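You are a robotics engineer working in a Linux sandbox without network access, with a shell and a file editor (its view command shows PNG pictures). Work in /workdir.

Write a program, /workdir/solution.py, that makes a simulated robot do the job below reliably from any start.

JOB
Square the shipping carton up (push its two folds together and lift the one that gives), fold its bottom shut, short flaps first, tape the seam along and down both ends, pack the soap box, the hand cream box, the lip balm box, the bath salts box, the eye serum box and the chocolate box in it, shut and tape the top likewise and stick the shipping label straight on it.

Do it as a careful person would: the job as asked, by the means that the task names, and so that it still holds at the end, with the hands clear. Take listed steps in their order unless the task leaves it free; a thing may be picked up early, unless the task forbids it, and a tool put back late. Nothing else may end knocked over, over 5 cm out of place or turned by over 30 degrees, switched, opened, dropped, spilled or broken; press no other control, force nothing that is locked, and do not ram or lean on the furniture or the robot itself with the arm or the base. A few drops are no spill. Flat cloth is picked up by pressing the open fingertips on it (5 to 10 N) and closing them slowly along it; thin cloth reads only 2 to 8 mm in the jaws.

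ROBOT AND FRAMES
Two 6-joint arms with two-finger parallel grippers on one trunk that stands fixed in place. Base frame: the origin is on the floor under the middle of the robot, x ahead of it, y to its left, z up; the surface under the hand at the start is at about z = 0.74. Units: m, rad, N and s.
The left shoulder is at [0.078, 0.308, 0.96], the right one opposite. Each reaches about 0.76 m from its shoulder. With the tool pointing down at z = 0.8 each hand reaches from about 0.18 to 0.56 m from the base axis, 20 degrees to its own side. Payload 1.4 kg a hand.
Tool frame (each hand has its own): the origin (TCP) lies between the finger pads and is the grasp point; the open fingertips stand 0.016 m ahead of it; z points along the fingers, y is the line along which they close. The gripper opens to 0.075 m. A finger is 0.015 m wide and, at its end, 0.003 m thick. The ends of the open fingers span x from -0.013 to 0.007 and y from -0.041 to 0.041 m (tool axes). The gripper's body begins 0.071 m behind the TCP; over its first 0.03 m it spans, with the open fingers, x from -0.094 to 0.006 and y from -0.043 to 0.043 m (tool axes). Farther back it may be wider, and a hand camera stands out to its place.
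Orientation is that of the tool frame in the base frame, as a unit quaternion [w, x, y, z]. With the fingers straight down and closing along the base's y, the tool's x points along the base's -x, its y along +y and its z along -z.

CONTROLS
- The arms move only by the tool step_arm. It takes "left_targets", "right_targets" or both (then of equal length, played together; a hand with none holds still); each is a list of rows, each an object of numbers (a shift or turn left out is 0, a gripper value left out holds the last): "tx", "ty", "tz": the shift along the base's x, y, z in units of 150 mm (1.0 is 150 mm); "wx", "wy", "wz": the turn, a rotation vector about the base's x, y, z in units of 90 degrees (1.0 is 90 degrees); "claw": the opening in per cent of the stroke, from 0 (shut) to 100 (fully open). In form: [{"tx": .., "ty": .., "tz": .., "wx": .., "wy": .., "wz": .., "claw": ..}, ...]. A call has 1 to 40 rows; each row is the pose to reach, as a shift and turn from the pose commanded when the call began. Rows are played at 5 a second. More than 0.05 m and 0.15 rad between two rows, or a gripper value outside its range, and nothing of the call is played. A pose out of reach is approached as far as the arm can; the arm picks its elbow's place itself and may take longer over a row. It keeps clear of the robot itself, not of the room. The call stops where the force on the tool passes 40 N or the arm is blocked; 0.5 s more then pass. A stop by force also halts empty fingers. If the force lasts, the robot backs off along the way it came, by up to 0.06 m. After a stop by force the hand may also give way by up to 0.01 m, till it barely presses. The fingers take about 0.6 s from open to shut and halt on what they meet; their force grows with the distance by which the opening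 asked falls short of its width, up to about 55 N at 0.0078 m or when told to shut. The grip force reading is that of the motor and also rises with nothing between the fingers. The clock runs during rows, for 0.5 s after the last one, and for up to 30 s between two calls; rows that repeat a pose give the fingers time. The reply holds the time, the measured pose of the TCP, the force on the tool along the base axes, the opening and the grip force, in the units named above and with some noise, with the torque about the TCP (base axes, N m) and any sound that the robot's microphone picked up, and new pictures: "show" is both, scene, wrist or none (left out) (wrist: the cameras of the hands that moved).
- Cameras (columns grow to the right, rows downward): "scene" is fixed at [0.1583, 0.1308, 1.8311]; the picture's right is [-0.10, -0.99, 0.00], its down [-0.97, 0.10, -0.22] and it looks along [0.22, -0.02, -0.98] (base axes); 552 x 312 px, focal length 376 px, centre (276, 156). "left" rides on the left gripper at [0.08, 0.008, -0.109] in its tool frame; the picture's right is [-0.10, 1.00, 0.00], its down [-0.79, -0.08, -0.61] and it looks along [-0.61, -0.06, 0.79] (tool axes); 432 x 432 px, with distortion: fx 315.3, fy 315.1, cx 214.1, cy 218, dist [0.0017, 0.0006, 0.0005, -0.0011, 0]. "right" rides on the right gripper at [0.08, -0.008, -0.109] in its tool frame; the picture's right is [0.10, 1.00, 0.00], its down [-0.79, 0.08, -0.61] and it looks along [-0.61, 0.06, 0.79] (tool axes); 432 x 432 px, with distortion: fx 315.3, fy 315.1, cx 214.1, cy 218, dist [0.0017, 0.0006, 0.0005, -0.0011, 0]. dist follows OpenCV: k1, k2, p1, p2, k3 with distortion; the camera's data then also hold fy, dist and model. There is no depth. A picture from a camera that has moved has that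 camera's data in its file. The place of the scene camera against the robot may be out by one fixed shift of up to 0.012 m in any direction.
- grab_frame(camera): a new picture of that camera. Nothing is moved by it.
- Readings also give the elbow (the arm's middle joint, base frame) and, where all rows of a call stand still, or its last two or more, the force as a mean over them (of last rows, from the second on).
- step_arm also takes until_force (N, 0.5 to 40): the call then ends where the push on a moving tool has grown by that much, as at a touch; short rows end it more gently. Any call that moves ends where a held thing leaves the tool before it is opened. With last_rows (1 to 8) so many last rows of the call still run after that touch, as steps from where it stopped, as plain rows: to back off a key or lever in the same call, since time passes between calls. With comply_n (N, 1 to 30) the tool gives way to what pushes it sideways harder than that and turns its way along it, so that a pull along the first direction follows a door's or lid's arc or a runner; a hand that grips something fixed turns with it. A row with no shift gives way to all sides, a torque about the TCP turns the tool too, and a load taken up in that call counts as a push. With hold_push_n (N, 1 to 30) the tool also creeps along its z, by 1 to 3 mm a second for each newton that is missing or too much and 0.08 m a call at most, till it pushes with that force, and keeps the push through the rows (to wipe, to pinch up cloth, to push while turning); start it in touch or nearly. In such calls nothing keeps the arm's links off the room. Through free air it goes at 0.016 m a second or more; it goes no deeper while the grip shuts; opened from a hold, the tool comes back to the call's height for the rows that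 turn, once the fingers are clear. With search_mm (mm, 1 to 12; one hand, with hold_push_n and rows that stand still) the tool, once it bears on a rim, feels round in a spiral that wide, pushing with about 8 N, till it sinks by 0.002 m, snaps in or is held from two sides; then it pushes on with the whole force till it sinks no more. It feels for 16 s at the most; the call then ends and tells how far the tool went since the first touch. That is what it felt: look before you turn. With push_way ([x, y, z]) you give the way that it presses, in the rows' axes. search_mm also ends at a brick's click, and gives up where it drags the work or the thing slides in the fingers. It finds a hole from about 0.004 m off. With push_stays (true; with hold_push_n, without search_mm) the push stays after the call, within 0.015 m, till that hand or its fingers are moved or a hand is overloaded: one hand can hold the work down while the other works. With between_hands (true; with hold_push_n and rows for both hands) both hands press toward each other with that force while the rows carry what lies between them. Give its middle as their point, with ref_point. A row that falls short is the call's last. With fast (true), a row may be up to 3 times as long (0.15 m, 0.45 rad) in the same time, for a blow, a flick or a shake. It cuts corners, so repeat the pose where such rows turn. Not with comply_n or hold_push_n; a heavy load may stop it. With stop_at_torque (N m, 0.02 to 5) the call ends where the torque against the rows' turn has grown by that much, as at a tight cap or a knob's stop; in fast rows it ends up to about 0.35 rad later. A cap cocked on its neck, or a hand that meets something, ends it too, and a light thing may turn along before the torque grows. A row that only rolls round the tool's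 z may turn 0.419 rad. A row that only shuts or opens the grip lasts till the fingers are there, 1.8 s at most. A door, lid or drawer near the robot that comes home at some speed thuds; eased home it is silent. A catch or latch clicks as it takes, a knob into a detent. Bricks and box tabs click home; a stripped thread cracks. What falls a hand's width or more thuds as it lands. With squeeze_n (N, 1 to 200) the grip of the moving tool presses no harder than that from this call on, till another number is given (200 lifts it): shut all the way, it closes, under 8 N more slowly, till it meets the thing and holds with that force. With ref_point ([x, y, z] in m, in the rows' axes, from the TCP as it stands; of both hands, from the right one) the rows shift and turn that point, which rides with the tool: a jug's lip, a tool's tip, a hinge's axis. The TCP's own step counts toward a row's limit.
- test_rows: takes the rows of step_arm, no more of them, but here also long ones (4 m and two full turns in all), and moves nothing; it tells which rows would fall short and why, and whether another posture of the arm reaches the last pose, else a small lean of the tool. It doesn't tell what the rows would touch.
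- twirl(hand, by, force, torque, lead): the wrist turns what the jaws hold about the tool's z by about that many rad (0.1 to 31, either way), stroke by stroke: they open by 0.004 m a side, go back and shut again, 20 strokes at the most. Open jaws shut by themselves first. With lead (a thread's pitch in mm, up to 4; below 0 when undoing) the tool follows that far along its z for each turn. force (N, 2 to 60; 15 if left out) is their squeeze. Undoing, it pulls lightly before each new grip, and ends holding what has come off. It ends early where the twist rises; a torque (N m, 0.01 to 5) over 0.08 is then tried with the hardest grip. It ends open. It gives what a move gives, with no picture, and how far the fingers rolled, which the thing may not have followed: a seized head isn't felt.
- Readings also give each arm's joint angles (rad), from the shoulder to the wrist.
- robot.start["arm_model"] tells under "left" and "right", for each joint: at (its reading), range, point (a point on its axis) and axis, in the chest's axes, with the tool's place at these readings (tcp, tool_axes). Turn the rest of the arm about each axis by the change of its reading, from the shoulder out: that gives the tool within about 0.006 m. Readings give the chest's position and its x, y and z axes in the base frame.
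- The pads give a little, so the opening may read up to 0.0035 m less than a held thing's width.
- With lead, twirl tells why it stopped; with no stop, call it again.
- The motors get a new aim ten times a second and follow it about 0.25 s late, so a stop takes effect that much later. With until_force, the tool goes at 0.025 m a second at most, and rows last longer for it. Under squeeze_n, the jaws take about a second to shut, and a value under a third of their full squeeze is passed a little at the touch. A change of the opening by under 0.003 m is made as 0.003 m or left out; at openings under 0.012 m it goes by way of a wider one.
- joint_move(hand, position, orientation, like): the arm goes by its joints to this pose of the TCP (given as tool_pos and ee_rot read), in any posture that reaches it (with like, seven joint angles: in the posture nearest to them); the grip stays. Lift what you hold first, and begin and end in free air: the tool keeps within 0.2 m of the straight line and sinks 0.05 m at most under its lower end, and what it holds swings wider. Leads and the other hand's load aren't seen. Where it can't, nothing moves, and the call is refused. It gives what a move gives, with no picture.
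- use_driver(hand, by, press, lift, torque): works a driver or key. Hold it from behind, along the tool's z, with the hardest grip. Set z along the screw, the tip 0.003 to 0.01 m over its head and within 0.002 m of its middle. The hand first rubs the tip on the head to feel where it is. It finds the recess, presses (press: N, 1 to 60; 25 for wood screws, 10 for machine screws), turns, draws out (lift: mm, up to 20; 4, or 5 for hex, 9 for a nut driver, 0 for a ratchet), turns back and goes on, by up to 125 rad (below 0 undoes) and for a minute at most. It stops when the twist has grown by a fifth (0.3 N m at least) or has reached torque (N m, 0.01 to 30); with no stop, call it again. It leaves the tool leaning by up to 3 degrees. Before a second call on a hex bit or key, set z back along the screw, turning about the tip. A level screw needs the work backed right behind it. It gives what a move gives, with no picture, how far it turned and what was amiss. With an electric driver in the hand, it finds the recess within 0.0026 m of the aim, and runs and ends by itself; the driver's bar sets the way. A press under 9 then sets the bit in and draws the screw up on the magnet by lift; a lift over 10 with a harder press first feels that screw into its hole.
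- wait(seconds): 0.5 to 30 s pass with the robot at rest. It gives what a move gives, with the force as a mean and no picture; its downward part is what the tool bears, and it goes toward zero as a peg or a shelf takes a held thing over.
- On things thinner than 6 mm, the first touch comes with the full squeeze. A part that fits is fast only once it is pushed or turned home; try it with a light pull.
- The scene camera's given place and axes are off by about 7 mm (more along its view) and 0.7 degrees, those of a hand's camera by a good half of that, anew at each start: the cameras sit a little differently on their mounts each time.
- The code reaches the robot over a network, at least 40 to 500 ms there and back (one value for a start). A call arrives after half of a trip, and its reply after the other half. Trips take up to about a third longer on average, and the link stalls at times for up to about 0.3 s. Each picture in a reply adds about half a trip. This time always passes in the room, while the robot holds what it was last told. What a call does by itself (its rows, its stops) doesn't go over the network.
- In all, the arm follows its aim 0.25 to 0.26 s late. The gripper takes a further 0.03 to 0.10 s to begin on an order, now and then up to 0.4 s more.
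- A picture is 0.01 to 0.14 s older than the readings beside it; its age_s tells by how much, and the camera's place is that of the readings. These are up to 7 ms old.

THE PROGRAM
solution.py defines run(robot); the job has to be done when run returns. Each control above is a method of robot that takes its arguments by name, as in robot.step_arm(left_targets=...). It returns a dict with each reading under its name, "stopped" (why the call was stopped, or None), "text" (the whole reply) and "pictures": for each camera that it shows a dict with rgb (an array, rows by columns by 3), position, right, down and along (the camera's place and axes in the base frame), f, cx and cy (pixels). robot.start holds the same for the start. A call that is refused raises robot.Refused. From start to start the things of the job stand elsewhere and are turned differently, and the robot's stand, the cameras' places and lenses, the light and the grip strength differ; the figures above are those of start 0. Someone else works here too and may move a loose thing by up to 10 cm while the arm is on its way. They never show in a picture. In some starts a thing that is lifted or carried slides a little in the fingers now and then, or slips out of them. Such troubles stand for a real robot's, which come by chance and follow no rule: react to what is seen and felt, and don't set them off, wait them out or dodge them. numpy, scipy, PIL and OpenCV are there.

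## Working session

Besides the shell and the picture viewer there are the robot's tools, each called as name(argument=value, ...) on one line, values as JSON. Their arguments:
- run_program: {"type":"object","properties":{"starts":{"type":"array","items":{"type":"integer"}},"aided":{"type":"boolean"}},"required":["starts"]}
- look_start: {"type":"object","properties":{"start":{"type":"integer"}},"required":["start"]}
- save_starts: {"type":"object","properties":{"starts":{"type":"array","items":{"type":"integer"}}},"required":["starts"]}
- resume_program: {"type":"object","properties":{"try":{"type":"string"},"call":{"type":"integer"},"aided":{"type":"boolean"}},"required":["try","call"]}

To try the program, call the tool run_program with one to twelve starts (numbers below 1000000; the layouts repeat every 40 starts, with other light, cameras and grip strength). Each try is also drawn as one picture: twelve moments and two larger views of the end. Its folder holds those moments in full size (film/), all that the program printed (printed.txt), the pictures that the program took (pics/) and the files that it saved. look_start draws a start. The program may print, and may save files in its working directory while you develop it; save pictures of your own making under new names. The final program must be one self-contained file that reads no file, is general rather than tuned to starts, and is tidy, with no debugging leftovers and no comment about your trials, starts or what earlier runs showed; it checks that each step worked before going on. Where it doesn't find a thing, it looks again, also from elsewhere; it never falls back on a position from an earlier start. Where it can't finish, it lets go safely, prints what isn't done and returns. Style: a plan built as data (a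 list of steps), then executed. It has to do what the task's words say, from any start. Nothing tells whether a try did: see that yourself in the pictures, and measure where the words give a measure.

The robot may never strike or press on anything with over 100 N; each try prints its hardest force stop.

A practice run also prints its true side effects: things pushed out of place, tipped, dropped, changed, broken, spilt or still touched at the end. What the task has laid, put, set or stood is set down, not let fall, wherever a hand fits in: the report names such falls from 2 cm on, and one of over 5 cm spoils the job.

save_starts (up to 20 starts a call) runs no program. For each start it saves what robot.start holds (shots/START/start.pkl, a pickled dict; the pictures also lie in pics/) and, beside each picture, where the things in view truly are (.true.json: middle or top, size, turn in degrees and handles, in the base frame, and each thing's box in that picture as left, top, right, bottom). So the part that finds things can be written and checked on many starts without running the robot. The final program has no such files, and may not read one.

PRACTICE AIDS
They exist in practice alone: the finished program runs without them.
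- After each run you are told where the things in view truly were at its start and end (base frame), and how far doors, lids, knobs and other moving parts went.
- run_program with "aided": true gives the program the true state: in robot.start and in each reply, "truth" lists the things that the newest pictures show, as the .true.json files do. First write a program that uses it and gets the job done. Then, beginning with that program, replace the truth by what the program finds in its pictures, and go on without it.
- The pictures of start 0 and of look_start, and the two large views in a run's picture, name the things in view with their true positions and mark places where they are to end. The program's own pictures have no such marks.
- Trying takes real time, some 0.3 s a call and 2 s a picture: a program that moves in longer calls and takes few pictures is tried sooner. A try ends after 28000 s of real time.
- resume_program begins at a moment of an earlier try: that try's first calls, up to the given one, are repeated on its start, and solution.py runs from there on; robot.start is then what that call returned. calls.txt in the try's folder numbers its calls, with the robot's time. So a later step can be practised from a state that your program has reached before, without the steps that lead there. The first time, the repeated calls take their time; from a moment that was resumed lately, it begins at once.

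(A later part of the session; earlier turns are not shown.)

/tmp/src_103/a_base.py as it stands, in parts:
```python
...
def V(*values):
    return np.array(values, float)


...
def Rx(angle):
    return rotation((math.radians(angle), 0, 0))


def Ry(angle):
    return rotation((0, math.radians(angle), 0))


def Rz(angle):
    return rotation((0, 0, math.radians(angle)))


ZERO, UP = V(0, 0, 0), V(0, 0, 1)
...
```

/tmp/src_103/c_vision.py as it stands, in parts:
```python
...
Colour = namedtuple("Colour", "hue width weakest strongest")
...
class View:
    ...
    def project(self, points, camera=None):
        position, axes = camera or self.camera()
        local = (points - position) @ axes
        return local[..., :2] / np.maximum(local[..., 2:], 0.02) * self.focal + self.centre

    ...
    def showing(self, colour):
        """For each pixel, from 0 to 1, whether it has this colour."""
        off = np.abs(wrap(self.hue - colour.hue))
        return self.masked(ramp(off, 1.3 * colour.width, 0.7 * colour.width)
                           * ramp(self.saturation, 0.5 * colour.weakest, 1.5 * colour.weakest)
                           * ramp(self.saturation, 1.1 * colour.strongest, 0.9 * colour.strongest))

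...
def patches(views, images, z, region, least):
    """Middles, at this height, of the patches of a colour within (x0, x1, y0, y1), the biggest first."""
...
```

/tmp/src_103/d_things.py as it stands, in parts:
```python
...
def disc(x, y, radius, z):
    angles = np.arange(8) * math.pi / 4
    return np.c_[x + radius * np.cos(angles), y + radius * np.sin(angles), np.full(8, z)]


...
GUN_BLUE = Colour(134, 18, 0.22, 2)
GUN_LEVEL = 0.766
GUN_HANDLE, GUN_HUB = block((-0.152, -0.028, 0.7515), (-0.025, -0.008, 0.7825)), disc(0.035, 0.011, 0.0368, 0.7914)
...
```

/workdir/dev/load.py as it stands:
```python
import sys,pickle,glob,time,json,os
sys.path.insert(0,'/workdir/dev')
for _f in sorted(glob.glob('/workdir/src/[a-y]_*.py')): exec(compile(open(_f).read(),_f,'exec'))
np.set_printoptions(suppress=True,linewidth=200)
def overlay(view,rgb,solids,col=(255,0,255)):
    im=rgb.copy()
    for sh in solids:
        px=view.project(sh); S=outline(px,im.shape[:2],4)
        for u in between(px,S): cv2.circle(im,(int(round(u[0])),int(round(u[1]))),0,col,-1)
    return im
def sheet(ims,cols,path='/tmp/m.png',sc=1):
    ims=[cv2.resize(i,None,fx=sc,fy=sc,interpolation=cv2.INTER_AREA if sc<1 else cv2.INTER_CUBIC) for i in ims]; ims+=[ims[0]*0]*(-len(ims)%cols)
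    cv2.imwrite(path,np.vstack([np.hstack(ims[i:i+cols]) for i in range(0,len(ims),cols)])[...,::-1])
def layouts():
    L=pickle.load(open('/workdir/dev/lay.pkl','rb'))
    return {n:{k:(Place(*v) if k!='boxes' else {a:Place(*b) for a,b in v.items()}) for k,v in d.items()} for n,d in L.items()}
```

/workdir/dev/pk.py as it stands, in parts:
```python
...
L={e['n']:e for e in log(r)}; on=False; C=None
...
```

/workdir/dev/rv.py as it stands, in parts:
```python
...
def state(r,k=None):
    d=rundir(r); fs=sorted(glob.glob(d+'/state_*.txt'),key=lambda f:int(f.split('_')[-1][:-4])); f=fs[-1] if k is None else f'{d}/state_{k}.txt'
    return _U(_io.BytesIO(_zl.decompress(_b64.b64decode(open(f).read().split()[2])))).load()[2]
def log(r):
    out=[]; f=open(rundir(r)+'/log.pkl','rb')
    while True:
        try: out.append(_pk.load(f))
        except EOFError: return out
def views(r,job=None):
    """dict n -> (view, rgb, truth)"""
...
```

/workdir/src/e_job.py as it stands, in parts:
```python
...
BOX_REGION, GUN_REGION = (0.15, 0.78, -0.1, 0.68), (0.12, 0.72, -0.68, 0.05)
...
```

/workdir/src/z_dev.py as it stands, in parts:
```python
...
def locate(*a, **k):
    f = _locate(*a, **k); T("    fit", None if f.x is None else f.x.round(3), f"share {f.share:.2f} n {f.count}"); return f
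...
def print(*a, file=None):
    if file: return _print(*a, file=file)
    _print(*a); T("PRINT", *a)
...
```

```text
truly, parts that move: shipping carton back bottom flap turns from 90 (shut) to 0 (open) degrees: 0 at the start, -19.4 to 90.3 on the way, 90 at the end; shipping carton right bottom flap turns from 90 (shut) to 0 (open) degrees: -0 at the start, -0 to 139.1 on the way, 89.7 at the end; shipping carton left bottom flap turns from 90 (shut) to 0 (open) degrees: 0 at the start, 0 to 139 on the way, 89.7 at the end; shipping carton front bottom flap turns from 90 (shut) to 0 (open) degrees: 0 at the start, -1.4 to 90.3 on the way, 90 at the end; shipping carton left wall turns from 90 (shut) to 0 (open) degrees: 2 at the start, 2 to 135 on the way, 89.9 at the end; shipping carton back wall turns from 90 (shut) to 0 (open) degrees: 178 at the start, 45 to 178 on the way, 90.1 at the end; shipping carton left top flap turns from 90 (shut) to 0 (open) degrees: 0 at the start, -111 to 135.2 on the way, 90 at the end; shipping carton front top flap turns from 90 (shut) to 0 (open) degrees: 0 at the start, -0.4 to 90.4 on the way, 90.3 at the end
tape the top from one end: the tape does not hold the flaps shut
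ok 527 1412

start 135: the program ran to its end; ended at 1457 s after 558 calls; force stops 1, the hardest at 40 N; side effects: none; picture: runs/104_start135/film.png
truly, at the start (base frame, m): shipping carton middle [0.474, 0.0, 0.742], turned -87.0 degrees; soap box middle [0.265, 0.207, 0.754], turned -117.0 degrees; shipping carton inside top [0.432, -0.002, 0.818], turned -87.0 degrees; hand cream box middle [0.34, 0.381, 0.755], turned -105.0 degrees; lip balm box middle [0.412, 0.208, 0.752], turned -79.0 degrees; bath salts box middle [0.415, 0.282, 0.756], turned -72.0 degrees; eye serum box middle [0.524, 0.171, 0.756], turned -84.0 degrees; chocolate box middle [0.6, 0.301, 0.751], turned -107.0 degrees; shipping label middle [0.38, -0.521, 0.815], turned -84.0 degrees; shipping carton back bottom flap middle [0.395, -0.154, 0.751], turned to 0.0 degrees (shut 90.0, open 0.0); shipping carton front bottom flap middle [0.387, -0.005, 0.742], turned to 0.0 degrees (shut 90.0, open 0.0); shipping carton right bottom flap middle [0.4, -0.189, 0.744], turned to -0.0 degrees (shut 90.0, open 0.0); shipping carton left bottom flap middle [0.39, 0.031, 0.748], turned to 0.0 degrees (shut 90.0, open 0.0); shipping carton back wall middle [0.481, -0.15, 0.751], turned to 178.0 degrees (shut 90.0, open 0.0); shipping carton left wall middle [0.472, 0.035, 0.748], turned to 2.0 degrees (shut 90.0, open 0.0); shipping carton back top flap middle [0.567, -0.146, 0.751], turned to 0.0 degrees (shut 90.0, open 0.0)
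truly, at the end (base frame, m): shipping carton middle [0.49, 0.049, 0.79], turned -82.0 degrees; shipping label middle [0.418, 0.04, 0.84], turned 8.0 degrees; shipping carton left top flap middle [0.404, 0.111, 0.834], turned to 89.9 degrees (shut 90.0, open 0.0); shipping carton back top flap middle [0.376, 0.033, 0.838], turned to 90.0 degrees (shut 90.0, open 0.0); shipping carton left wall middle [0.399, 0.149, 0.79], turned to 90.0 degrees (shut 90.0, open 0.0); shipping carton back wall middle [0.338, 0.028, 0.79], turned to 90.0 degrees (shut 90.0, open 0.0); shipping carton right top flap middle [0.424, -0.035, 0.834], turned to 89.9 degrees (shut 90.0, open 0.0); shipping carton front top flap middle [0.452, 0.043, 0.838], turned to 90.2 degrees (shut 90.0, open 0.0); shipping carton right wall middle [0.429, -0.072, 0.79], turned to 90.0 degrees (shut 90.0, open 0.0); blue tape gun middle [0.431, -0.363, 0.769], turned 0.0 degrees
truly, parts that move: shipping carton back bottom flap turns from 90 (shut) to 0 (open) degrees: 0 at the start, -19.9 to 90.3 on the way, 90 at the end; shipping carton front bottom flap turns from 90 (shut) to 0 (open) degrees: 0 at the start, -1.4 to 90.3 on the way, 90 at the end; shipping carton right bottom flap turns from 90 (shut) to 0 (open) degrees: -0 at the start, -0 to 138.5 on the way, 89.7 at the end; shipping carton left bottom flap turns from 90 (shut) to 0 (open) degrees: 0 at the start, 0 to 140 on the way, 89.7 at the end; shipping carton back wall turns from 90 (shut) to 0 (open) degrees: 178 at the start, 45 to 178 on the way, 90 at the end; shipping carton left wall turns from 90 (shut) to 0 (open) degrees: 2 at the start, 2 to 135 on the way, 90 at the end; shipping carton back top flap turns from 90 (shut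) to 0 (open) degrees: 0 at the start, -2.5 to 90.3 on the way, 90 at the end; shipping carton left top flap turns from 90 (shut) to 0 (open) degrees: 0 at the start, -110.8 to 135.2 on the way, 89.9 at the end
clear the spot to work at: the lip balm box is not between the fingers
turn the carton round: the move was stopped: stopped in row 18 (left hand): the force on the tool passed its limit at 40 N (the readings are from after the stop); the commanded pose is now the measured one
ok 558 1457

start 137: the program ran to its end; ended at 725 s after 328 calls; force stops 0; side effects: none; picture: runs/104_start137/film.png
truly, at the start (base frame, m): shipping carton middle [0.498, -0.02, 0.742], turned -84.0 degrees; soap box middle [0.394, 0.202, 0.754], turned -84.0 degrees; shipping carton inside top [0.456, -0.024, 0.818], turned -84.0 degrees; hand cream box middle [0.386, 0.358, 0.755], turned -70.0 degrees; lip balm box middle [0.506, 0.174, 0.752], turned -75.0 degrees; bath salts box middle [0.502, 0.301, 0.756], turned -65.0 degrees; eye serum box middle [0.644, 0.183, 0.756], turned -75.0 degrees; chocolate box middle [0.616, 0.339, 0.751], turned -93.0 degrees; shipping label middle [0.487, -0.523, 0.815], turned -91.0 degrees; shipping carton front bottom flap middle [0.412, -0.028, 0.742], turned to 0.0 degrees (shut 90.0, open 0.0); shipping carton left bottom flap middle [0.412, 0.007, 0.748], turned to 0.0 degrees (shut 90.0, open 0.0); shipping carton back bottom flap middle [0.427, -0.178, 0.751], turned to 0.0 degrees (shut 90.0, open 0.0); shipping carton left wall middle [0.494, 0.015, 0.748], turned to 2.0 degrees (shut 90.0, open 0.0); shipping carton back wall middle [0.513, -0.169, 0.751], turned to 178.0 degrees (shut 90.0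, open 0.0); flat cocoa foundation bottle middle [0.53, 0.56, 0.787], turned -99.0 degrees; flat tan foundation bottle middle [0.53, 0.64, 0.787], turned -94.0 degrees
truly, at the end (base frame, m): shipping carton middle [0.325, 0.029, 0.864], turned -79.0 degrees; soap box middle [0.492, 0.431, 0.754], turned -89.0 degrees; hand cream box middle [0.386, 0.358, 0.755], turned -70.0 degrees; lip balm box middle [0.388, 0.432, 0.752], turned -70.0 degrees; bath salts box middle [0.502, 0.301, 0.756], turned -65.0 degrees; eye serum box middle [0.402, 0.296, 0.756], turned -70.0 degrees; chocolate box middle [0.616, 0.339, 0.751], turned -93.0 degrees; shipping label middle [0.487, -0.523, 0.815], turned -91.0 degrees; shipping carton left bottom flap middle [0.385, 0.113, 0.909], turned to 88.7 degrees (shut 90.0, open 0.0); shipping carton front bottom flap middle [0.353, 0.035, 0.937], turned to 49.3 degrees (shut 90.0, open 0.0); shipping carton left wall middle [0.379, 0.151, 0.864], turned to 87.4 degrees (shut 90.0, open 0.0); shipping carton right bottom flap middle [0.416, -0.031, 0.909], turned to 88.5 degrees (shut 90.0, open 0.0); shipping carton back bottom flap middle [0.452, 0.048, 0.941], turned to 41.7 degrees (shut 90.0, open 0.0); shipping carton right wall middle [0.422, -0.069, 0.864], turned to 87.4 degrees (shut 90.0, open 0.0); shipping carton left top flap middle [0.379, 0.151, 0.782], turned to 0.0 degrees (shut 90.0, open 0.0); shipping carton front top flap middle [0.325, 0.029, 0.778], turned to 0.1 degrees (shut 90.0, open 0.0)
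truly, parts that move: shipping carton front bottom flap turns from 90 (shut) to 0 (open) degrees: 0 at the start, -1.5 to 90.3 on the way, 49.3 at the end; shipping carton left bottom flap turns from 90 (shut) to 0 (open) degrees: 0 at the start, 0 to 139.2 on the way, 88.7 at the end; shipping carton back bottom flap turns from 90 (shut) to 0 (open) degrees: 0 at the start, -20.4 to 90.3 on the way, 41.7 at the end; shipping carton left wall turns from 90 (shut) to 0 (open) degrees: 2 at the start, 2 to 135 on the way, 87.4 at the end; shipping carton back wall turns from 90 (shut) to 0 (open) degrees: 178 at the start, 45 to 178 on the way, 92.6 at the end; shipping carton right bottom flap turns from 90 (shut) to 0 (open) degrees: -0 at the start, -0 to 138.9 on the way, 88.5 at the end; shipping carton left top flap turns from 90 (shut) to 0 (open) degrees: 0 at the start, 0 to 0 on the way, 0 at the end; shipping carton front top flap turns from 90 (shut) to 0 (open) degrees: 0 at the start, 0 to 1 on the way, 0.1 at the end
tape the bottom from one end: the move was stopped: stopped in row 8 (right hand): the held thing left the tool; the commanded pose is now the measured one
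tape the bottom from one end: the tape gun is not to be seen
tape the bottom from one end: the tape gun is not to be seen
tape the bottom from one end: the tape gun is not to be seen
tape the bottom from one end: the tape gun is not to be seen
tape the bottom from one end: the tape gun is not to be seen
tape the bottom from one end: the tape gun is not to be seen
FAILED tape the bottom from one end

start 138: the program ran to its end; ended at 1308 s after 526 calls; force stops 0; side effects: none; picture: runs/104_start138/film.png
truly, at the start (base frame, m): shipping carton middle [0.541, 0.204, 0.742], turned -101.0 degrees; soap box middle [0.346, 0.327, 0.754], turned -55.0 degrees; shipping carton inside top [0.5, 0.212, 0.818], turned -101.0 degrees; hand cream box middle [0.321, 0.437, 0.755], turned -80.0 degrees; lip balm box middle [0.468, 0.363, 0.752], turned -90.0 degrees; bath salts box middle [0.449, 0.44, 0.756], turned -99.0 degrees; eye serum box middle [0.6, 0.372, 0.756], turned -81.0 degrees; chocolate box middle [0.633, 0.464, 0.751], turned -77.0 degrees; shipping carton back bottom flap middle [0.429, 0.072, 0.751], turned to 0.0 degrees (shut 90.0, open 0.0); shipping carton right bottom flap middle [0.426, 0.037, 0.744], turned to -0.0 degrees (shut 90.0, open 0.0); shipping carton left bottom flap middle [0.467, 0.254, 0.748], turned to 0.0 degrees (shut 90.0, open 0.0); shipping carton front bottom flap middle [0.456, 0.22, 0.742], turned to 0.0 degrees (shut 90.0, open 0.0); shipping carton back wall middle [0.514, 0.057, 0.751], turned to 178.0 degrees (shut 90.0, open 0.0); shipping carton left wall middle [0.548, 0.238, 0.748], turned to 2.0 degrees (shut 90.0, open 0.0); blue tape gun middle [0.471, -0.21, 0.769], turned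 5.0 degrees; shipping carton back top flap middle [0.599, 0.041, 0.751], turned to 0.0 degrees (shut 90.0, open 0.0)
truly, at the end (base frame, m): shipping carton middle [0.493, 0.111, 0.79], turned -70.0 degrees; shipping label middle [0.425, 0.085, 0.84], turned 20.0 degrees; shipping carton left top flap middle [0.396, 0.155, 0.834], turned to 89.9 degrees (shut 90.0, open 0.0); shipping carton back top flap middle [0.384, 0.073, 0.838], turned to 90.2 degrees (shut 90.0, open 0.0); shipping carton left wall middle [0.383, 0.191, 0.79], turned to 89.9 degrees (shut 90.0, open 0.0); shipping carton back wall middle [0.348, 0.06, 0.79], turned to 90.1 degrees (shut 90.0, open 0.0); shipping carton front top flap middle [0.457, 0.099, 0.838], turned to 90.2 degrees (shut 90.0, open 0.0); shipping carton right top flap middle [0.445, 0.016, 0.834], turned to 89.9 degrees (shut 90.0, open 0.0); label feeder middle [0.438, -0.37, 0.777], turned -93.0 degrees; blue tape gun middle [0.47, -0.212, 0.769], turned 5.0 degrees; shipping carton right wall middle [0.458, -0.02, 0.79], turned to 89.9 degrees (shut 90.0, open 0.0)
truly, parts that move: shipping carton back bottom flap turns from 90 (shut) to 0 (open) degrees: 0 at the start, -19.3 to 90.3 on the way, 90 at the end; shipping carton right bottom flap turns from 90 (shut) to 0 (open) degrees: -0 at the start, -0 to 138.8 on the way, 89.7 at the end; shipping carton left bottom flap turns from 90 (shut) to 0 (open) degrees: 0 at the start, 0 to 139.2 on the way, 89.7 at the end; shipping carton front bottom flap turns from 90 (shut) to 0 (open) degrees: 0 at the start, 0 to 90.4 on the way, 90 at the end; shipping carton back wall turns from 90 (shut) to 0 (open) degrees: 178 at the start, 45 to 178 on the way, 90.1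 at the end; shipping carton left wall turns from 90 (shut) to 0 (open) degrees: 2 at the start, 2 to 135 on the way, 89.9 at the end; shipping carton back top flap turns from 90 (shut) to 0 (open) degrees: 0 at the start, -1.5 to 90.3 on the way, 90.2 at the end; shipping carton left top flap turns from 90 (shut) to 0 (open) degrees: 0 at the start, -108.4 to 135.2 on the way, 89.9 at the end
square the carton up: that did not work
pack the chocolate box: the move was stopped: stopped in row 15 (left hand): the arm was blocked; the commanded pose is now the measured one
ok 526 1308

start 142: the program ran to its end; ended at 1000 s after 408 calls; force stops 0; side effects: none; picture: runs/104_start142/film.png
truly, at the start (base frame, m): shipping carton middle [0.339, 0.206, 0.742], turned -85.0 degrees; soap box middle [0.297, 0.37, 0.754], turned -79.0 degrees; shipping carton inside top [0.297, 0.202, 0.818], turned -85.0 degrees; hand cream box middle [0.297, 0.484, 0.755], turned -104.0 degrees; lip balm box middle [0.432, 0.38, 0.752], turned -102.0 degrees; bath salts box middle [0.417, 0.471, 0.756], turned -69.0 degrees; eye serum box middle [0.523, 0.316, 0.756], turned -75.0 degrees; chocolate box middle [0.58, 0.443, 0.751], turned -101.0 degrees; shipping label middle [0.427, -0.363, 0.815], turned -101.0 degrees; shipping carton back bottom flap middle [0.268, 0.049, 0.751], turned to 0.0 degrees (shut 90.0, open 0.0); shipping carton back wall middle [0.354, 0.057, 0.751], turned to 178.0 degrees (shut 90.0, open 0.0); shipping carton front bottom flap middle [0.253, 0.198, 0.742], turned to 0.0 degrees (shut 90.0, open 0.0); shipping carton back top flap middle [0.439, 0.065, 0.751], turned to 0.0 degrees (shut 90.0, open 0.0); shipping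 carton left bottom flap middle [0.254, 0.233, 0.748], turned to 0.0 degrees (shut 90.0, open 0.0); shipping carton left wall middle [0.336, 0.241, 0.748], turned to 2.0 degrees (shut 90.0, open 0.0); shipping carton front top flap middle [0.425, 0.214, 0.742], turned to 0.0 degrees (shut 90.0, open 0.0)
truly, at the end (base frame, m): shipping carton middle [0.389, 0.06, 0.79], turned 105.0 degrees; soap box middle [0.481, 0.13, 0.761], turned -152.0 degrees; shipping carton inside top [0.463, 0.079, 0.748], turned 105.0 degrees; hand cream box middle [0.499, 0.029, 0.762], turned -162.0 degrees; lip balm box middle [0.514, 0.081, 0.788], turned -166.0 degrees; bath salts box middle [0.417, 0.471, 0.756], turned -69.0 degrees; eye serum box middle [0.524, 0.335, 0.756], turned -110.0 degrees; chocolate box middle [0.58, 0.443, 0.751], turned -101.0 degrees; shipping label middle [0.427, -0.363, 0.815], turned -101.0 degrees; shipping carton right top flap middle [0.426, 0.221, 0.852], turned to -62.9 degrees (shut 90.0, open 0.0); shipping carton front top flap middle [0.39, 0.06, 0.877], turned to 1.1 degrees (shut 90.0, open 0.0); shipping carton right wall middle [0.435, 0.188, 0.79], turned to 89.8 degrees (shut 90.0, open 0.0); blue tape gun middle [0.42, -0.181, 0.769], turned -34.0 degrees; shipping carton left top flap middle [0.5, -0.062, 0.851], turned to -63.8 degrees (shut 90.0, open 0.0); shipping carton right bottom flap middle [0.444, 0.151, 0.746], turned to 89.7 degrees (shut 90.0, open 0.0); shipping carton back top flap middle [0.539, 0.099, 0.876], turned to -1.5 degrees (shut 90.0, open 0.0)
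truly, parts that move: shipping carton back bottom flap turns from 90 (shut) to 0 (open) degrees: 0 at the start, -19 to 90.3 on the way, 89.9 at the end; shipping carton back wall turns from 90 (shut) to 0 (open) degrees: 178 at the start, 45 to 178 on the way, 90.2 at the end; shipping carton front bottom flap turns from 90 (shut) to 0 (open) degrees: 0 at the start, -1.4 to 90.3 on the way, 89.9 at the end; shipping carton back top flap turns from 90 (shut) to 0 (open) degrees: 0 at the start, -1.8 to 1 on the way, -1.5 at the end; shipping carton left bottom flap turns from 90 (shut) to 0 (open) degrees: 0 at the start, 0 to 139.6 on the way, 89.7 at the end; shipping carton left wall turns from 90 (shut) to 0 (open) degrees: 2 at the start, 2 to 135 on the way, 89.8 at the end; shipping carton front top flap turns from 90 (shut) to 0 (open) degrees: 0 at the start, 0 to 1.3 on the way, 1.1 at the end; shipping carton left top flap turns from 90 (shut) to 0 (open) degrees: 0 at the start, -108.7 to 3.9 on the way, -63.8 at the end
square the carton up: that did not work
pack the lip balm box: that did not work
pack the lip balm box: the lip balm box is not between the fingers
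pack the lip balm box: the lip balm box is not between the fingers
pack the lip balm box: the lip balm box is not between the fingers
pack the lip balm box: the lip balm box is not between the fingers
pack the lip balm box: the lip balm box is not between the fingers
pack the lip balm box: the lip balm box is not to be seen
FAILED pack the lip balm box

start 143: the program ran to its end; ended at 1323 s after 529 calls; force stops 0; side effects: none; picture: runs/104_start143/film.png
truly, at the start (base frame, m): shipping carton middle [0.485, 0.01, 0.742], turned -90.0 degrees; soap box middle [0.39, 0.21, 0.754], turned -86.0 degrees; shipping carton inside top [0.443, 0.01, 0.818], turned -90.0 degrees; hand cream box middle [0.39, 0.305, 0.755], turned -95.0 degrees; lip balm box middle [0.512, 0.21, 0.752], turned -93.0 degrees; bath salts box middle [0.512, 0.305, 0.756], turned -84.0 degrees; eye serum box middle [0.634, 0.21, 0.756], turned -88.0 degrees; chocolate box middle [0.634, 0.305, 0.751], turned -94.0 degrees; shipping label middle [0.47, -0.51, 0.815], turned -90.0 degrees; shipping carton back bottom flap middle [0.399, -0.14, 0.751], turned to 0.0 degrees (shut 90.0, open 0.0); shipping carton front bottom flap middle [0.399, 0.01, 0.742], turned to 0.0 degrees (shut 90.0, open 0.0); shipping carton back wall middle [0.485, -0.14, 0.751], turned to 178.0 degrees (shut 90.0, open 0.0); shipping carton left bottom flap middle [0.403, 0.045, 0.748], turned to 0.0 degrees (shut 90.0, open 0.0); shipping carton left wall middle [0.485, 0.045, 0.748], turned to 2.0 degrees (shut 90.0, open 0.0); shipping carton back top flap middle [0.571, -0.14, 0.751], turned to 0.0 degrees (shut 90.0, open 0.0); shipping carton front top flap middle [0.571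, 0.01, 0.742], turned to 0.0 degrees (shut 90.0, open 0.0)
truly, at the end (base frame, m): shipping carton middle [0.485, 0.068, 0.79], turned -67.0 degrees; shipping label middle [0.418, 0.041, 0.84], turned 23.0 degrees; shipping carton left top flap middle [0.385, 0.106, 0.834], turned to 89.9 degrees (shut 90.0, open 0.0); shipping carton left wall middle [0.37, 0.141, 0.79], turned to 90.0 degrees (shut 90.0, open 0.0); shipping carton back top flap middle [0.379, 0.023, 0.838], turned to 90.1 degrees (shut 90.0, open 0.0); shipping carton back wall middle [0.344, 0.008, 0.79], turned to 90.0 degrees (shut 90.0, open 0.0); shipping carton front top flap middle [0.45, 0.053, 0.838], turned to 90.2 degrees (shut 90.0, open 0.0); shipping carton right top flap middle [0.444, -0.03, 0.834], turned to 89.9 degrees (shut 90.0, open 0.0); shipping carton right wall middle [0.459, -0.065, 0.79], turned to 90.0 degrees (shut 90.0, open 0.0)
truly, parts that move: shipping carton back bottom flap turns from 90 (shut) to 0 (open) degrees: 0 at the start, -21.2 to 90.3 on the way, 90 at the end; shipping carton front bottom flap turns from 90 (shut) to 0 (open) degrees: 0 at the start, -1.1 to 90.3 on the way, 90 at the end; shipping carton back wall turns from 90 (shut) to 0 (open) degrees: 178 at the start, 45 to 178 on the way, 90 at the end; shipping carton left bottom flap turns from 90 (shut) to 0 (open) degrees: 0 at the start, 0 to 139 on the way, 89.7 at the end; shipping carton left wall turns from 90 (shut) to 0 (open) degrees: 2 at the start, 2 to 135 on the way, 90 at the end; shipping carton back top flap turns from 90 (shut) to 0 (open) degrees: 0 at the start, -0.6 to 90.3 on the way, 90.1 at the end; shipping carton front top flap turns from 90 (shut) to 0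 (open) degrees: 0 at the start, 0 to 90.4 on the way, 90.2 at the end; shipping carton right bottom flap turns from 90 (shut) to 0 (open) degrees: -0 at the start, -0 to 139.2 on the way, 89.7 at the end
clear the spot to work at: the soap box is not between the fingers
ok 529 1323

start 146: the program ran to its end; ended at 772 s after 349 calls; force stops 0; side effects: none; picture: runs/104_start146/film.png
truly, at the start (base frame, m): shipping carton middle [0.428, 0.21, 0.742], turned -118.0 degrees; soap box middle [0.231, 0.371, 0.754], turned -85.0 degrees; shipping carton inside top [0.391, 0.23, 0.818], turned -118.0 degrees; hand cream box middle [0.229, 0.472, 0.755], turned -83.0 degrees; lip balm box middle [0.391, 0.449, 0.752], turned -89.0 degrees; bath salts box middle [0.356, 0.513, 0.756], turned -91.0 degrees; eye serum box middle [0.516, 0.458, 0.756], turned -71.0 degrees; chocolate box middle [0.454, 0.565, 0.751], turned -91.0 degrees; shipping label middle [0.32, -0.317, 0.815], turned -89.0 degrees; shipping carton right bottom flap middle [0.268, 0.086, 0.744], turned to -0.0 degrees (shut 90.0, open 0.0); shipping carton back bottom flap middle [0.281, 0.119, 0.751], turned to 0.0 degrees (shut 90.0, open 0.0); shipping carton back wall middle [0.357, 0.078, 0.751], turned to 178.0 degrees (shut 90.0, open 0.0); shipping carton left bottom flap middle [0.372, 0.28, 0.748], turned to 0.0 degrees (shut 90.0, open 0.0); shipping carton front bottom flap middle [0.352, 0.251, 0.742], turned to 0.0 degrees (shut 90.0, open 0.0); shipping carton back top flap middle [0.433, 0.037, 0.751], turned to 0.0 degrees (shut 90.0, open 0.0); shipping carton left wall middle [0.445, 0.241, 0.748], turned to 2.0 degrees (shut 90.0, open 0.0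)
truly, at the end (base frame, m): shipping carton middle [0.329, 0.077, 0.79], turned 101.0 degrees; soap box middle [0.427, 0.139, 0.761], turned -169.0 degrees; shipping carton inside top [0.404, 0.091, 0.748], turned 101.0 degrees; hand cream box middle [0.229, 0.472, 0.755], turned -83.0 degrees; lip balm box middle [0.391, 0.449, 0.752], turned -89.0 degrees; bath salts box middle [0.356, 0.513, 0.756], turned -91.0 degrees; eye serum box middle [0.516, 0.458, 0.756], turned -71.0 degrees; chocolate box middle [0.454, 0.565, 0.751], turned -91.0 degrees; shipping label middle [0.32, -0.317, 0.815], turned -89.0 degrees; shipping carton front top flap middle [0.33, 0.078, 0.876], turned to 1.3 degrees (shut 90.0, open 0.0); shipping carton right top flap middle [0.379, 0.233, 0.851], turned to -64.0 degrees (shut 90.0, open 0.0); shipping carton right wall middle [0.384, 0.199, 0.79], turned to 91.9 degrees (shut 90.0, open 0.0); label feeder middle [0.346, -0.317, 0.777], turned -89.0 degrees; shipping carton left top flap middle [0.431, -0.055, 0.85], turned to -65.5 degrees (shut 90.0, open 0.0); shipping carton back top flap middle [0.481, 0.101, 0.876], turned to -0.4 degrees (shut 90.0, open 0.0); shipping carton right bottom flap middle [0.39, 0.161, 0.746], turned to 89.9 degrees (shut 90.0, open 0.0)
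truly, parts that move: shipping carton right bottom flap turns from 90 (shut) to 0 (open) degrees: -0 at the start, -0 to 138.8 on the way, 89.9 at the end; shipping carton back bottom flap turns from 90 (shut) to 0 (open) degrees: 0 at the start, -19.1 to 90.4 on the way, 90.1 at the end; shipping carton back wall turns from 90 (shut) to 0 (open) degrees: 178 at the start, 45 to 178 on the way, 88.1 at the end; shipping carton left bottom flap turns from 90 (shut) to 0 (open) degrees: 0 at the start, 0 to 139.5 on the way, 89.9 at the end; shipping carton front bottom flap turns from 90 (shut) to 0 (open) degrees: 0 at the start, -1.4 to 90.3 on the way, 90.2 at the end; shipping carton back top flap turns from 90 (shut) to 0 (open) degrees: 0 at the start, -0.4 to 1 on the way, -0.4 at the end; shipping carton left wall turns from 90 (shut) to 0 (open) degrees: 2 at the start, 2 to 135 on the way, 91.9 at the end; shipping carton right wall turns from 90 (shut) to 0 (open) degrees: 2 at the start, 2 to 135 on the way, 91.9 at the end
pack the hand cream box: the hand cream box is not to be seen
pack the hand cream box: the hand cream box is not to be seen
pack the hand cream box: the hand cream box is not to be seen
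pack the hand cream box: the hand cream box is not to be seen
pack the hand cream box: the hand cream box is not to be seen
pack the hand cream box: the hand cream box is not to be seen
pack the hand cream box: the hand cream box is not to be seen
FAILED pack the hand cream box
```

```bash
cd /workdir; cat > dev/drop.py <<'EOF'
import pickle,glob,sys
for a in sys.argv[1:]:
    r,s=a.split('_'); d=f'runs/{int(r):03d}_start{s}'; f=open(d+'/log.pkl','rb'); L=[]
    while True:
        try: L.append(pickle.load(f))
        except EOFError: break
    k=[i for i,r in enumerate(L) if 'left the tool' in r.get('text','') and 'right hand' in r['text']]
    print(d,len(L),[L[i]['n'] for i in k])
    if not k: continue
    for r in L[max(k[0]-3,0):k[0]+2]:
        g=[t for t in r.get('truth') or [] if 'gun' in t['name']]
        print(' ',r['n'],r['call'][:4],r.get('t'),r.get('right_tool_pos'),r.get('right_opening'),r.get('right_grip_force'),[(t['centre'],t['yaw'],t['tilt']) for t in g],[l[:70] for l in r['text'].split('\n') if 'heard' in l or 'left the' in l])
    print('  later',next(((r['n'],t['centre'],t['yaw'],t['tilt'],t.get('handles')) for r in L[k[0]+1:] for t in r.get('truth') or [] if 'gun' in t['name']),None))
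EOF
python3 dev/drop.py 104_121 104_137; cat dev/pk.py; python3 dev/pk.py 104_142 "lip balm" | head -50
```

```text
runs/104_start121 389 [176]
  173 step 513.9 [0.4712, -0.1943, 1.1583] 0.0218 52.1 [([0.47, -0.205, 1.084], 96.0, 90)] []
  174 grab None None None None [([0.47, -0.205, 1.084], 96.0, 90)] []
  175 step 518.2 [0.5562, -0.2659, 1.072] 0.0218 52.3 [([0.542, -0.244, 1.004], 111.0, 90)] []
  176 step 523.3 [0.5677, -0.2719, 0.9989] 0.0 40.4 [] ['stopped in row 18 (right hand): the held thing left the tool; the comm']
  177 wait 525.0 [0.5677, -0.2719, 0.9989] 0.0 40.0 [] []
  later (178, [0.548, -0.351, 0.789], 100.0, 90, [[0.563, -0.443, 0.772]])
runs/104_start137 328 [144]
  141 grab None None None None [([0.464, -0.273, 1.093], 105.0, 90)] []
  142 step 355.2 [0.4564, -0.2603, 1.1733] 0.0218 56.0 [([0.464, -0.273, 1.093], 105.0, 90)] []
  143 grab None None None None [([0.464, -0.273, 1.093], 105.0, 90)] []
  144 step 357.6 [0.4616, -0.2646, 1.16] 0.0 39.0 [] ['heard: thud', 'stopped in row 8 (right hand): the held thing left the tool; the comma']
  145 wait 359.2 [0.4616, -0.2648, 1.16] 0.0 39.0 [] []
  later (147, [0.465, -0.306, 0.799], 89.0, 90, [[0.463, -0.401, 0.804]])
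"""pk.py RUN_START box : the packing of one box, with its true place in the carton's axes"""
exec(open('/workdir/dev/rv.py').read())
import re
r,name=sys.argv[1],sys.argv[2]
L={e['n']:e for e in log(r)}; on=False; C=None
for line in open(rundir(r)+'/trace.txt'):
    line=line.rstrip()
    if line.startswith('===='):
        if 'withdraw' not in line: on=('pack the '+name) in line
    m=re.match(r'\[(\d+)\] (left|right|scene) t=',line)
    if m:
        tr=L[int(m[1])].get('truth') or []
        ins=next((t for t in tr if t['name']=='shipping carton inside'),None); c=next((t for t in tr if t['name']=='shipping carton'),None)
        if ins and c: C=Place(*ins['top'][:2],wrap(c['yaw']+90,180))
        b=next((t for t in tr if t['name'].startswith(name)),None)
        line=line.split(' t=')[0]+(f" C{np.round(C[:3],3)}" if C else '')+(f" box{b['centre']} y{b['yaw']} t{b.get('tilt')} rel{(((V(*b['centre'])-C())@C.axes)*1000).round()[:2]} dy{wrap(b['yaw']-C.yaw+90,180):.0f}" if b and C else '')
    if on and (len(sys.argv)<4 or not re.match(r'\[\d+\] t=',line)): print(line[:170])
==== 17 pack the lip balm box
[271] t=714 | r [ 0.18  -0.223  1.065] e[ 2  0 -1] r0 F[0 0 0] op75
[272] t=718 | l [0.421 0.381 0.917] e[ 0 -2  3] r1 F[3 1 2] op75
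[273] left C[0.4  0.08 9.  ] box[0.432, 0.38, 0.752] y-102.0 t90 rel[ 79. 291.] dy-21
    fit [  0.431   0.382 -12.067] share 1.00 n 64
[274] t=721 | l [0.432 0.383 0.767] e[0 1 2] r1 F[-2  1  2] op50
[275] t=722 | l [0.431 0.382 0.765] e[-0  1  3] r1 F[0 1 0] op50
[276] t=724 | l [0.43  0.381 0.764] e[-1 -0  1] r0 F[1 0 0] op29
[277] t=725 | l [0.428 0.382 0.791] e[-3  0 -4] r1 F[-3 -1 -0] op29
[278] t=728 | l [0.367 0.271 0.934] e[-1  1 -1] r1 F[ 3 -0  1] op29
[279] t=731 | l [0.397 0.072 0.931] e[-1  0  1] r0 F[-3  3 -0] op29
[280] t=733 | l [0.425 0.073 0.823] e[-1 -2  1] r1 F[-2  1  1] op29
[281] t=734 | l [0.425 0.074 0.791] e[-1 -2  2] r0 F[-1  0  1] op29
[282] t=735 | l [0.427 0.076 0.79 ] e[-0 -2  3] r0 F[1 0 0] op29
[283] t=736 | l [0.427 0.075 0.777] e[-1 -3  6] r1 F[ 0 -0  4] op29
[284] t=738 | l [0.426 0.076 0.774] e[-2 -1  3] r0 F[-0 -0  1] op37
[285] t=741 | l [0.398 0.072 0.929] e[-1 -0 -1] r0 F[-2  2 -0] op37
[286] t=745 | l [0.375 0.083 1.018] e[-1 -1 -3] r1 F[-0  0 -2] op75
[287] left C[0.4  0.08 9.  ] box[0.436, 0.078, 0.789] y-172.0 t87 rel[35. -8.] dy89
    fit [  0.397   0.078   8.854  -0.015 -60.933 -67.025   0.118   0.662] share 0.83 n 145
    fit [ 0.436  0.076 98.756] share 0.86 n 38
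    fit [ 0.436  0.076 98.491] share 0.86 n 38
    fit [  0.436   0.076 -81.502] share 0.86 n 38
    fit [ 0.43   0.075 91.9  ] share 0.61 n 27
    fit [ 0.43   0.075 91.924] share 0.61 n 27
    fit [  0.43    0.075 -88.083] share 0.61 n 27
    fit [ 0.448  0.073 92.94 ] share 0.65 n 26
    fit [ 0.448  0.073 92.964] share 0.65 n 26
    fit [  0.448   0.073 -87.264] share 0.68 n 27
    fit [  0.451   0.074 -80.438] share 0.49 n 19
    fit [ 0.44   0.073 92.024] share 0.45 n 18
    fit [  0.44    0.073 -87.956] share 0.45 n 18
    fit [  0.445   0.073 -88.167] share 0.54 n 22
    fit [ 0.451  0.074 99.972] share 0.57 n 23
    fit [  0.445   0.073 -88.198] share 0.54 n 22
    fit [  0.451   0.074 -80.197] share 0.49 n 18
    fit [ 0.433  0.072 99.158] share 0.42 n 16
    fit [  0.451   0.074 -80.262] share 0.49 n 18
    fit [ 0.429  0.063 33.101] share 0.23 n 7
    fit [ 0.415  0.027 23.478] share 0.24 n 8
    fit [ 0.425  0.095 -1.839] share 0.37 n 11
    fit [  0.418   0.073 -79.43 ] share 0.33 n 8
    fit [ 0.426  0.034 97.078] share 0.42 n 10
    fit [0.424 0.097 7.561] share 0.68 n 15
PRINT pack the lip balm box: that did not work
==== None withdraw
[289] t=749 | l [0.375 0.091 1.056] e[-1  0 -2] r7 F[ 3 -1  2] op75 GIVE7 | r [ 0.17  -0.229  1.1  ] e[ 2  1 -3] r10 F[-0 -0 -0] op75 GIVE10
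[290] t=752 | l [0.18  0.222 1.065] e[-0 -1 -0] r1 F[-1 -1  1] op75 | r [ 0.179 -0.224  1.066] e[ 1 -1  0] r0 F[ 0  1 -0] op75
[291] t=756 | l [0.255 0.193 1.036] e[-1  1 -0] r1 F[ 0  0 -2] op75 | r [ 0.246 -0.047  1.025] e[ 1 -1  1] r1 F[-0 -2 -1] op75
[292] left C[0.4  0.08 9.  ] box[0.436, 0.078, 0.789] y-172.0 t87 rel[35. -8.] dy89Traceback (most recent call last):
  File "/workdir/dev/pk.py", line 17, in <module>
    if on and (len(sys.argv)<4 or not re.match(r'\[\d+\] t=',line)): print(line[:170])
                                                                     ~~~~~^^^^^^^^^^^^
BrokenPipeError: [Errno 32] Broken pipe
```

```bash
cd /workdir; cat > /tmp/v.py <<'EOF'
exec(open('/workdir/dev/rv.py').read())
ims=[]
for r,n0 in (('104_121',176),('104_137',144)):
    V_=views(r)
    ns=[n for n in V_ if n>n0 and V_[n].arm.name=='right' and any('gun' in t['name'] for t in V_[n].truth or [])]
    print(ns[:10]); ims+=[V_[n].rgb for n in ns[:4]]
    j=state(r); print(j.label,j.gun_home,j.parking)
sheet(ims,4,sc=0.8)
EOF
python3 /tmp/v.py
```

```text
[188, 190, 192, 194, 196, 207, 217, 219, 221, 223]
Place(x=np.float64(0.3048753147470252), y=np.float64(-0.41996894775838167), yaw=np.float64(-7.275326701921301), raised=0.0) Place(x=np.float64(0.390465765060504), y=np.float64(-0.27548557874902957), yaw=np.float64(-0.30549937536261496), raised=0.0) Place(x=np.float64(0.44612224060939504), y=np.float64(-0.30094333520839217), yaw=np.float64(-56.7762286942567), raised=0.0)
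[156, 158, 160, 162, 164, 166, 175, 185, 187, 189]
Place(x=np.float64(0.47957133058147616), y=np.float64(-0.5205076500181304), yaw=np.float64(-0.9522451020710931), raised=0.0) Place(x=np.float64(0.49153893976217683), y=np.float64(-0.3656197602970403), yaw=np.float64(-13.455982813248568), raised=0.0) Place(x=np.float64(0.398943952419366), y=np.float64(-0.34984554197900936), yaw=np.float64(-94.46537457348693), raised=0.0)
```

View /tmp/m.png

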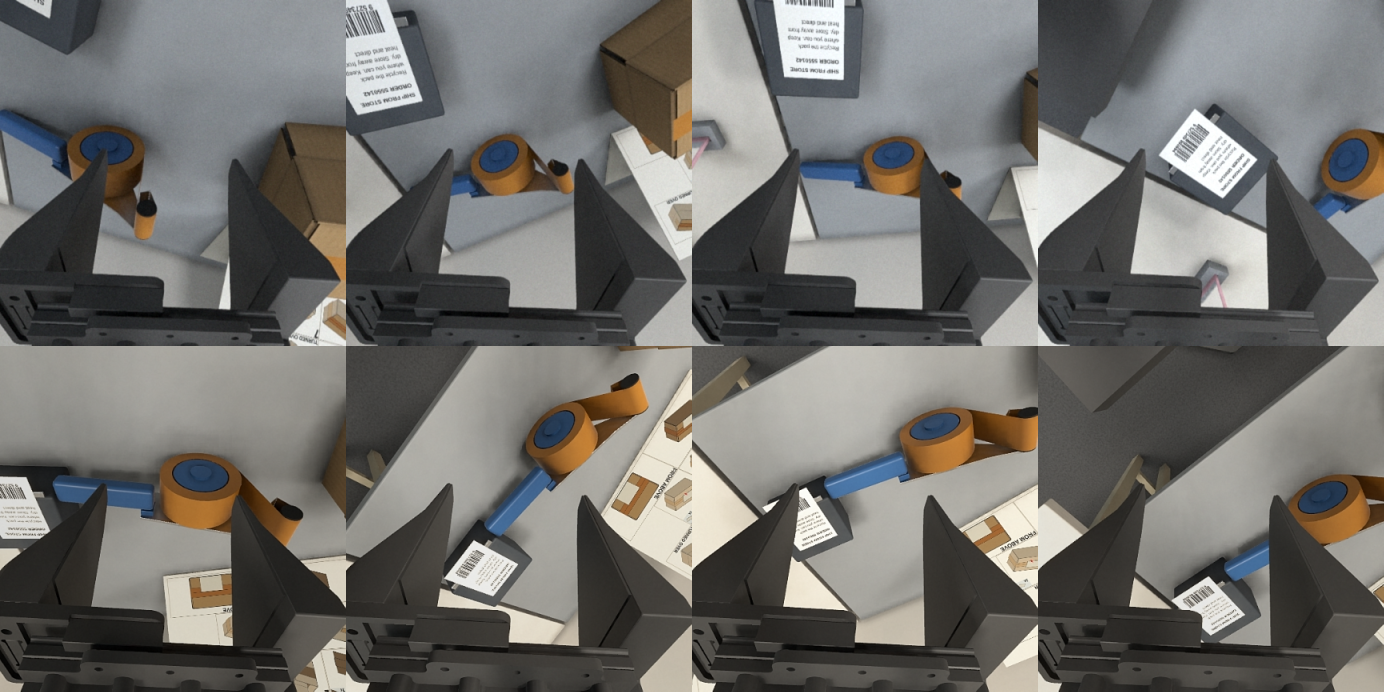

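```bash
cd /workdir; cat > /tmp/v.py <<'EOF'
exec(open('/workdir/dev/rv.py').read())
D={}
for r,n0 in (('104_121',176),('104_137',144),('98_55',291)):
    V_=views(r)
    ns=[n for n in V_ if n>n0 and V_[n].arm.name=='right']
    D[r]=[V_[n] for n in ns[1:11]]
    g=next(t for v in D[r] for t in v.truth or [] if 'gun' in t['name']); print(r,ns[1:11],g)
    v=D[r][2]; m=(v.saturation>0.65)&(v.light>25); print(np.percentile(v.hue[m&(v.hue<0)],[2,10,50,90,98]),np.percentile(v.saturation[m&(v.hue<0)],[2,10,50,90,98]))
TAPE=Colour(-60,20,0.65,3)
ims=[]
for r in D:
    for v in D[r][2:6]:
        a=np.nan_to_num(v.showing(GUN_BLUE)); b=np.nan_to_num(v.showing(TAPE)); ims.append(np.uint8(np.dstack([b*255,b*128+v.light*0.3,a*255]).clip(0,255)))
sheet(ims,4,sc=0.6)
EOF
python3 /tmp/v.py
```

```text
104_121 [188, 190, 192, 194, 196, 198, 201, 203, 205, 207] {'name': 'blue tape gun', 'centre': [0.548, -0.351, 0.789], 'size': [0.307, 0.125, 0.058], 'yaw': 100.0, 'tilt': 90, 'foot_top_z': [0.676, 0.903], 'handles': [[0.563, -0.443, 0.772]]}
[-62.89380234 -61.94104385 -59.50915909 -56.82581024 -55.46456772] [0.65975782 0.68766775 0.7895782  0.86050847 0.91302285]
104_137 [156, 158, 160, 162, 164, 166, 169, 171, 173, 175] {'name': 'blue tape gun', 'centre': [0.465, -0.306, 0.799], 'size': [0.307, 0.125, 0.058], 'yaw': 89.0, 'tilt': 90, 'foot_top_z': [0.718, 0.88], 'handles': [[0.463, -0.401, 0.804]]}
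[-66.68691376 -64.23951874 -60.77820206 -57.41044388 -54.57806366] [0.66828336 0.72290065 0.82007945 1.12214515 1.31191507]
98_55 [302, 304, 306, 308, 310, 312, 315, 317, 319, 321] {'name': 'blue tape gun', 'centre': [0.476, -0.419, 0.767], 'size': [0.307, 0.125, 0.058], 'yaw': 137.0, 'tilt': 176, 'foot_top_z': [0.727, 0.807], 'handles': [[0.532, -0.495, 0.761]]}
[-63.90385101 -63.21675568 -61.32941437 -53.35386734 -52.56633667] [0.65657254 0.68062733 0.80105966 0.86347327 1.15912943]
```

View /tmp/m.png

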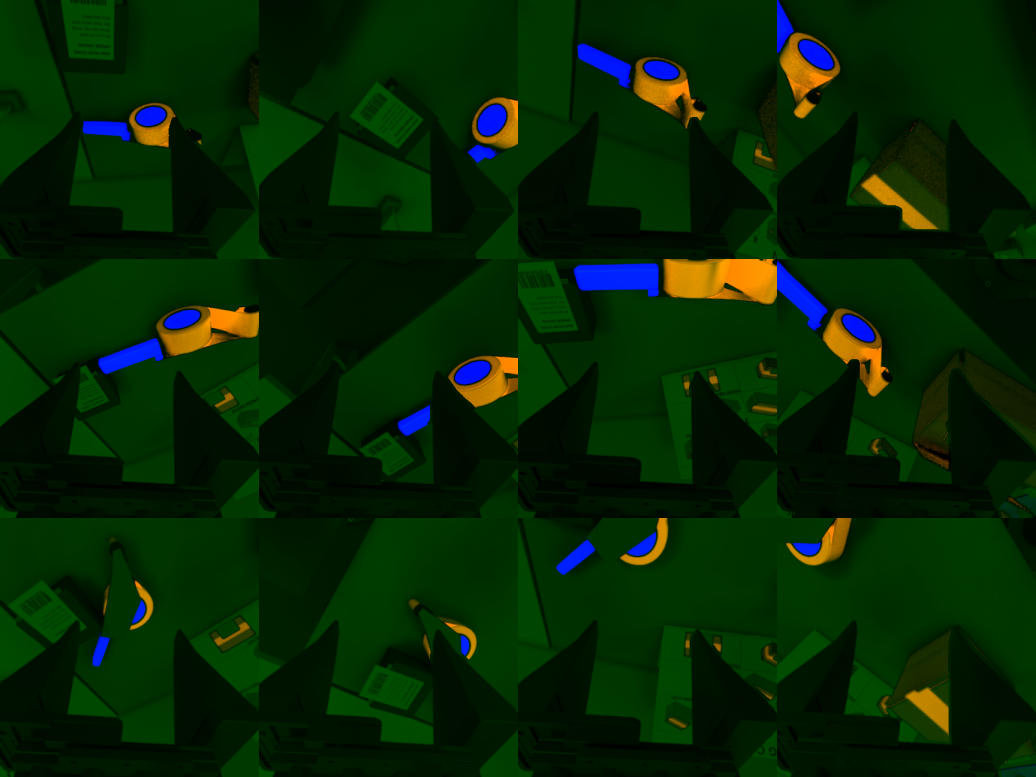

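```bash
cd /workdir; cat > /tmp/v.py <<'EOF'
exec(open('/workdir/dev/rv.py').read())
import pickle
D={}
for r,n0 in (('104_121',176),('104_137',144),('98_55',291)):
    V_=views(r)
    ns=[n for n in V_ if n>n0 and V_[n].arm.name=='right']
    D[r]=[V_[n] for n in ns[1:11]]
TAPE=Colour(-60,20,0.65,3)
def drum(x,y,r): return np.vstack([disc(x,y,r,z) for z in (-0.024,0.025)])
H=np.tile(GUN_HANDLE-GUN_LEVEL*UP,(2,1))
BODY=np.array([H,drum(0.035,0.011,0.057)])
UP_=np.array([np.maximum(np.minimum(H,V(-0.085,1,1)),-1),np.maximum(drum(0.035,0.011,0.057),V(-1,0.02,-1))])
def axes_of(x): return Rz(x[3])@Ry(x[4])@Rx(x[5])
def fallen(views,variant):
    images=[np.maximum(v.showing(GUN_BLUE),v.showing(TAPE)) for v in views]
    out=[]
    mids=patches(views,[v.showing(GUN_BLUE) for v in views],0.785,GUN_REGION,300)[:4]
    for roll,z in ((0,0.766),(-90,0.8),(90,0.785),(180,0.766)):
        S=UP_ if variant and roll==180 else BODY
        seeds=[(*(V(x,y,0)-axes_of((0,0,0,yaw,0,roll))@m)[:2],z,yaw,0,roll) for x,y in mids for m in S.mean(1) for yaw in range(-180,180,15)]
        f=locate(views,images,lambda x:S@axes_of(x).T+x[:3],seeds,(0.012,0.012,0.008,6,6,0),(0.02,0.02,0.01,10,10,6),slack=4)
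        out.append((f,S))
    return out
ims=[]
for r in D:
  for variant in (0,1):
    for vs in (D[r][2:],D[r][2:5]):
        t=time.time(); out=fallen(vs,variant); print(r,variant,len(vs),f'{time.time()-t:.1f}s')
        for f,S in out[3*variant:]: print('   ',f.x.round(3),round(f.share,2),f.count,'handle',(f.x[:3]+axes_of(f.x)@V(-0.093,-0.018,0)).round(3))
  f,S=max(out,key=lambda o:o[0].share)
  ims+=[overlay(v,v.rgb,S@axes_of(f.x).T+f.x[:3]) for v in vs]
sheet(ims,3,sc=0.8)
EOF
python3 /tmp/v.py
```

```text
104_121 0 8 0.5s
    [ 0.577 -0.341  0.764 75.544 -2.751  6.52 ] 0.56 235 handle [ 0.571 -0.435  0.758]
    [  0.561  -0.339   0.776  92.558 -15.201 -96.699] 0.63 272 handle [ 0.563 -0.433  0.769]
    [ 0.556 -0.345  0.78  96.502 -3.318 89.556] 0.48 192 handle [ 0.567 -0.437  0.756]
    [  0.569  -0.341   0.767 100.241  -7.785 184.434] 0.46 197 handle [ 0.568 -0.435  0.756]
104_121 0 3 0.2s
    [ 0.582 -0.343  0.753 72.939  2.65   5.332] 0.57 119 handle [ 0.572 -0.437  0.756]
    [  0.556  -0.339   0.781  92.186 -13.699 -93.082] 0.64 137 handle [ 0.559 -0.433  0.777]
    [ 0.56  -0.333  0.774 89.682  8.556 88.619] 0.48 103 handle [ 0.559 -0.428  0.77 ]
    [  0.576  -0.33    0.754  92.117   6.722 183.167] 0.44 87 handle [ 0.562 -0.423  0.766]
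104_121 1 8 0.5s
    [  0.528  -0.352   0.777 112.558  -2.015 180.426] 0.3 102 handle [ 0.547 -0.445  0.774]
104_121 1 3 0.2s
    [  0.565  -0.342   0.746 103.258   1.217 179.128] 0.33 47 handle [ 0.568 -0.436  0.747]Traceback (most recent call last):
  File "/tmp/v.py", line 31, in <module>
    ims+=[overlay(v,v.rgb,S@axes_of(f.x).T+f.x[:3]) for v in vs]
          ~~~~~~~^^^^^^^^^^^^^^^^^^^^^^^^^^^^^^^^^^
  File "<string>", line 8, in overlay
  File "/workdir/src/c_vision.py", line 94, in outline
    hull = cv2.convexHull(corners.astype(np.float32), returnPoints=False)[:, 0]
           ~~~~~~~~~~~~~~^^^^^^^^^^^^^^^^^^^^^^^^^^^^^^^^^^^^^^^^^^^^^^^^
cv2.error: OpenCV(4.12.0) /io/opencv/modules/imgproc/src/convhull.cpp:143: error: (-215:Assertion failed) total >= 0 && (depth == CV_32F || depth == CV_32S) in function 'convexHull'
```

```bash
cd /workdir; cat > /tmp/v.py <<'EOF'
exec(open('/workdir/dev/rv.py').read())
V_=views('98_55'); v=V_[306]; w=V_[304]
A=Rz(137)@Ry(-1.5)@Rx(178); o=V(0.476,-0.419,0.767)
print(o+A@V(-0.093,-0.018,0))
ims=[]
for v in (V_[306],V_[304],V_[310]):
    xs,ys=np.meshgrid(np.arange(-0.18,0.18,0.0005),np.arange(0.09,-0.09,-0.0005))
    P=np.stack([xs,ys,0*xs-0.026],-1)@A.T+o
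    px=v.project(P).astype(np.float32); im=cv2.remap(v.rgb,px,None,cv2.INTER_LINEAR)
    for k in range(0,720,40): im[:,k]=im[:,k]*0.7
    for k in range(20,360,40): im[k]=im[k]*0.7
    cv2.circle(im,(360,180),3,(255,0,0),-1); ims.append(im)
sheet(ims[:2],2)
EOF
python3 /tmp/v.py
```

```text
[ 0.53171207 -0.49554925  0.76393757]
```

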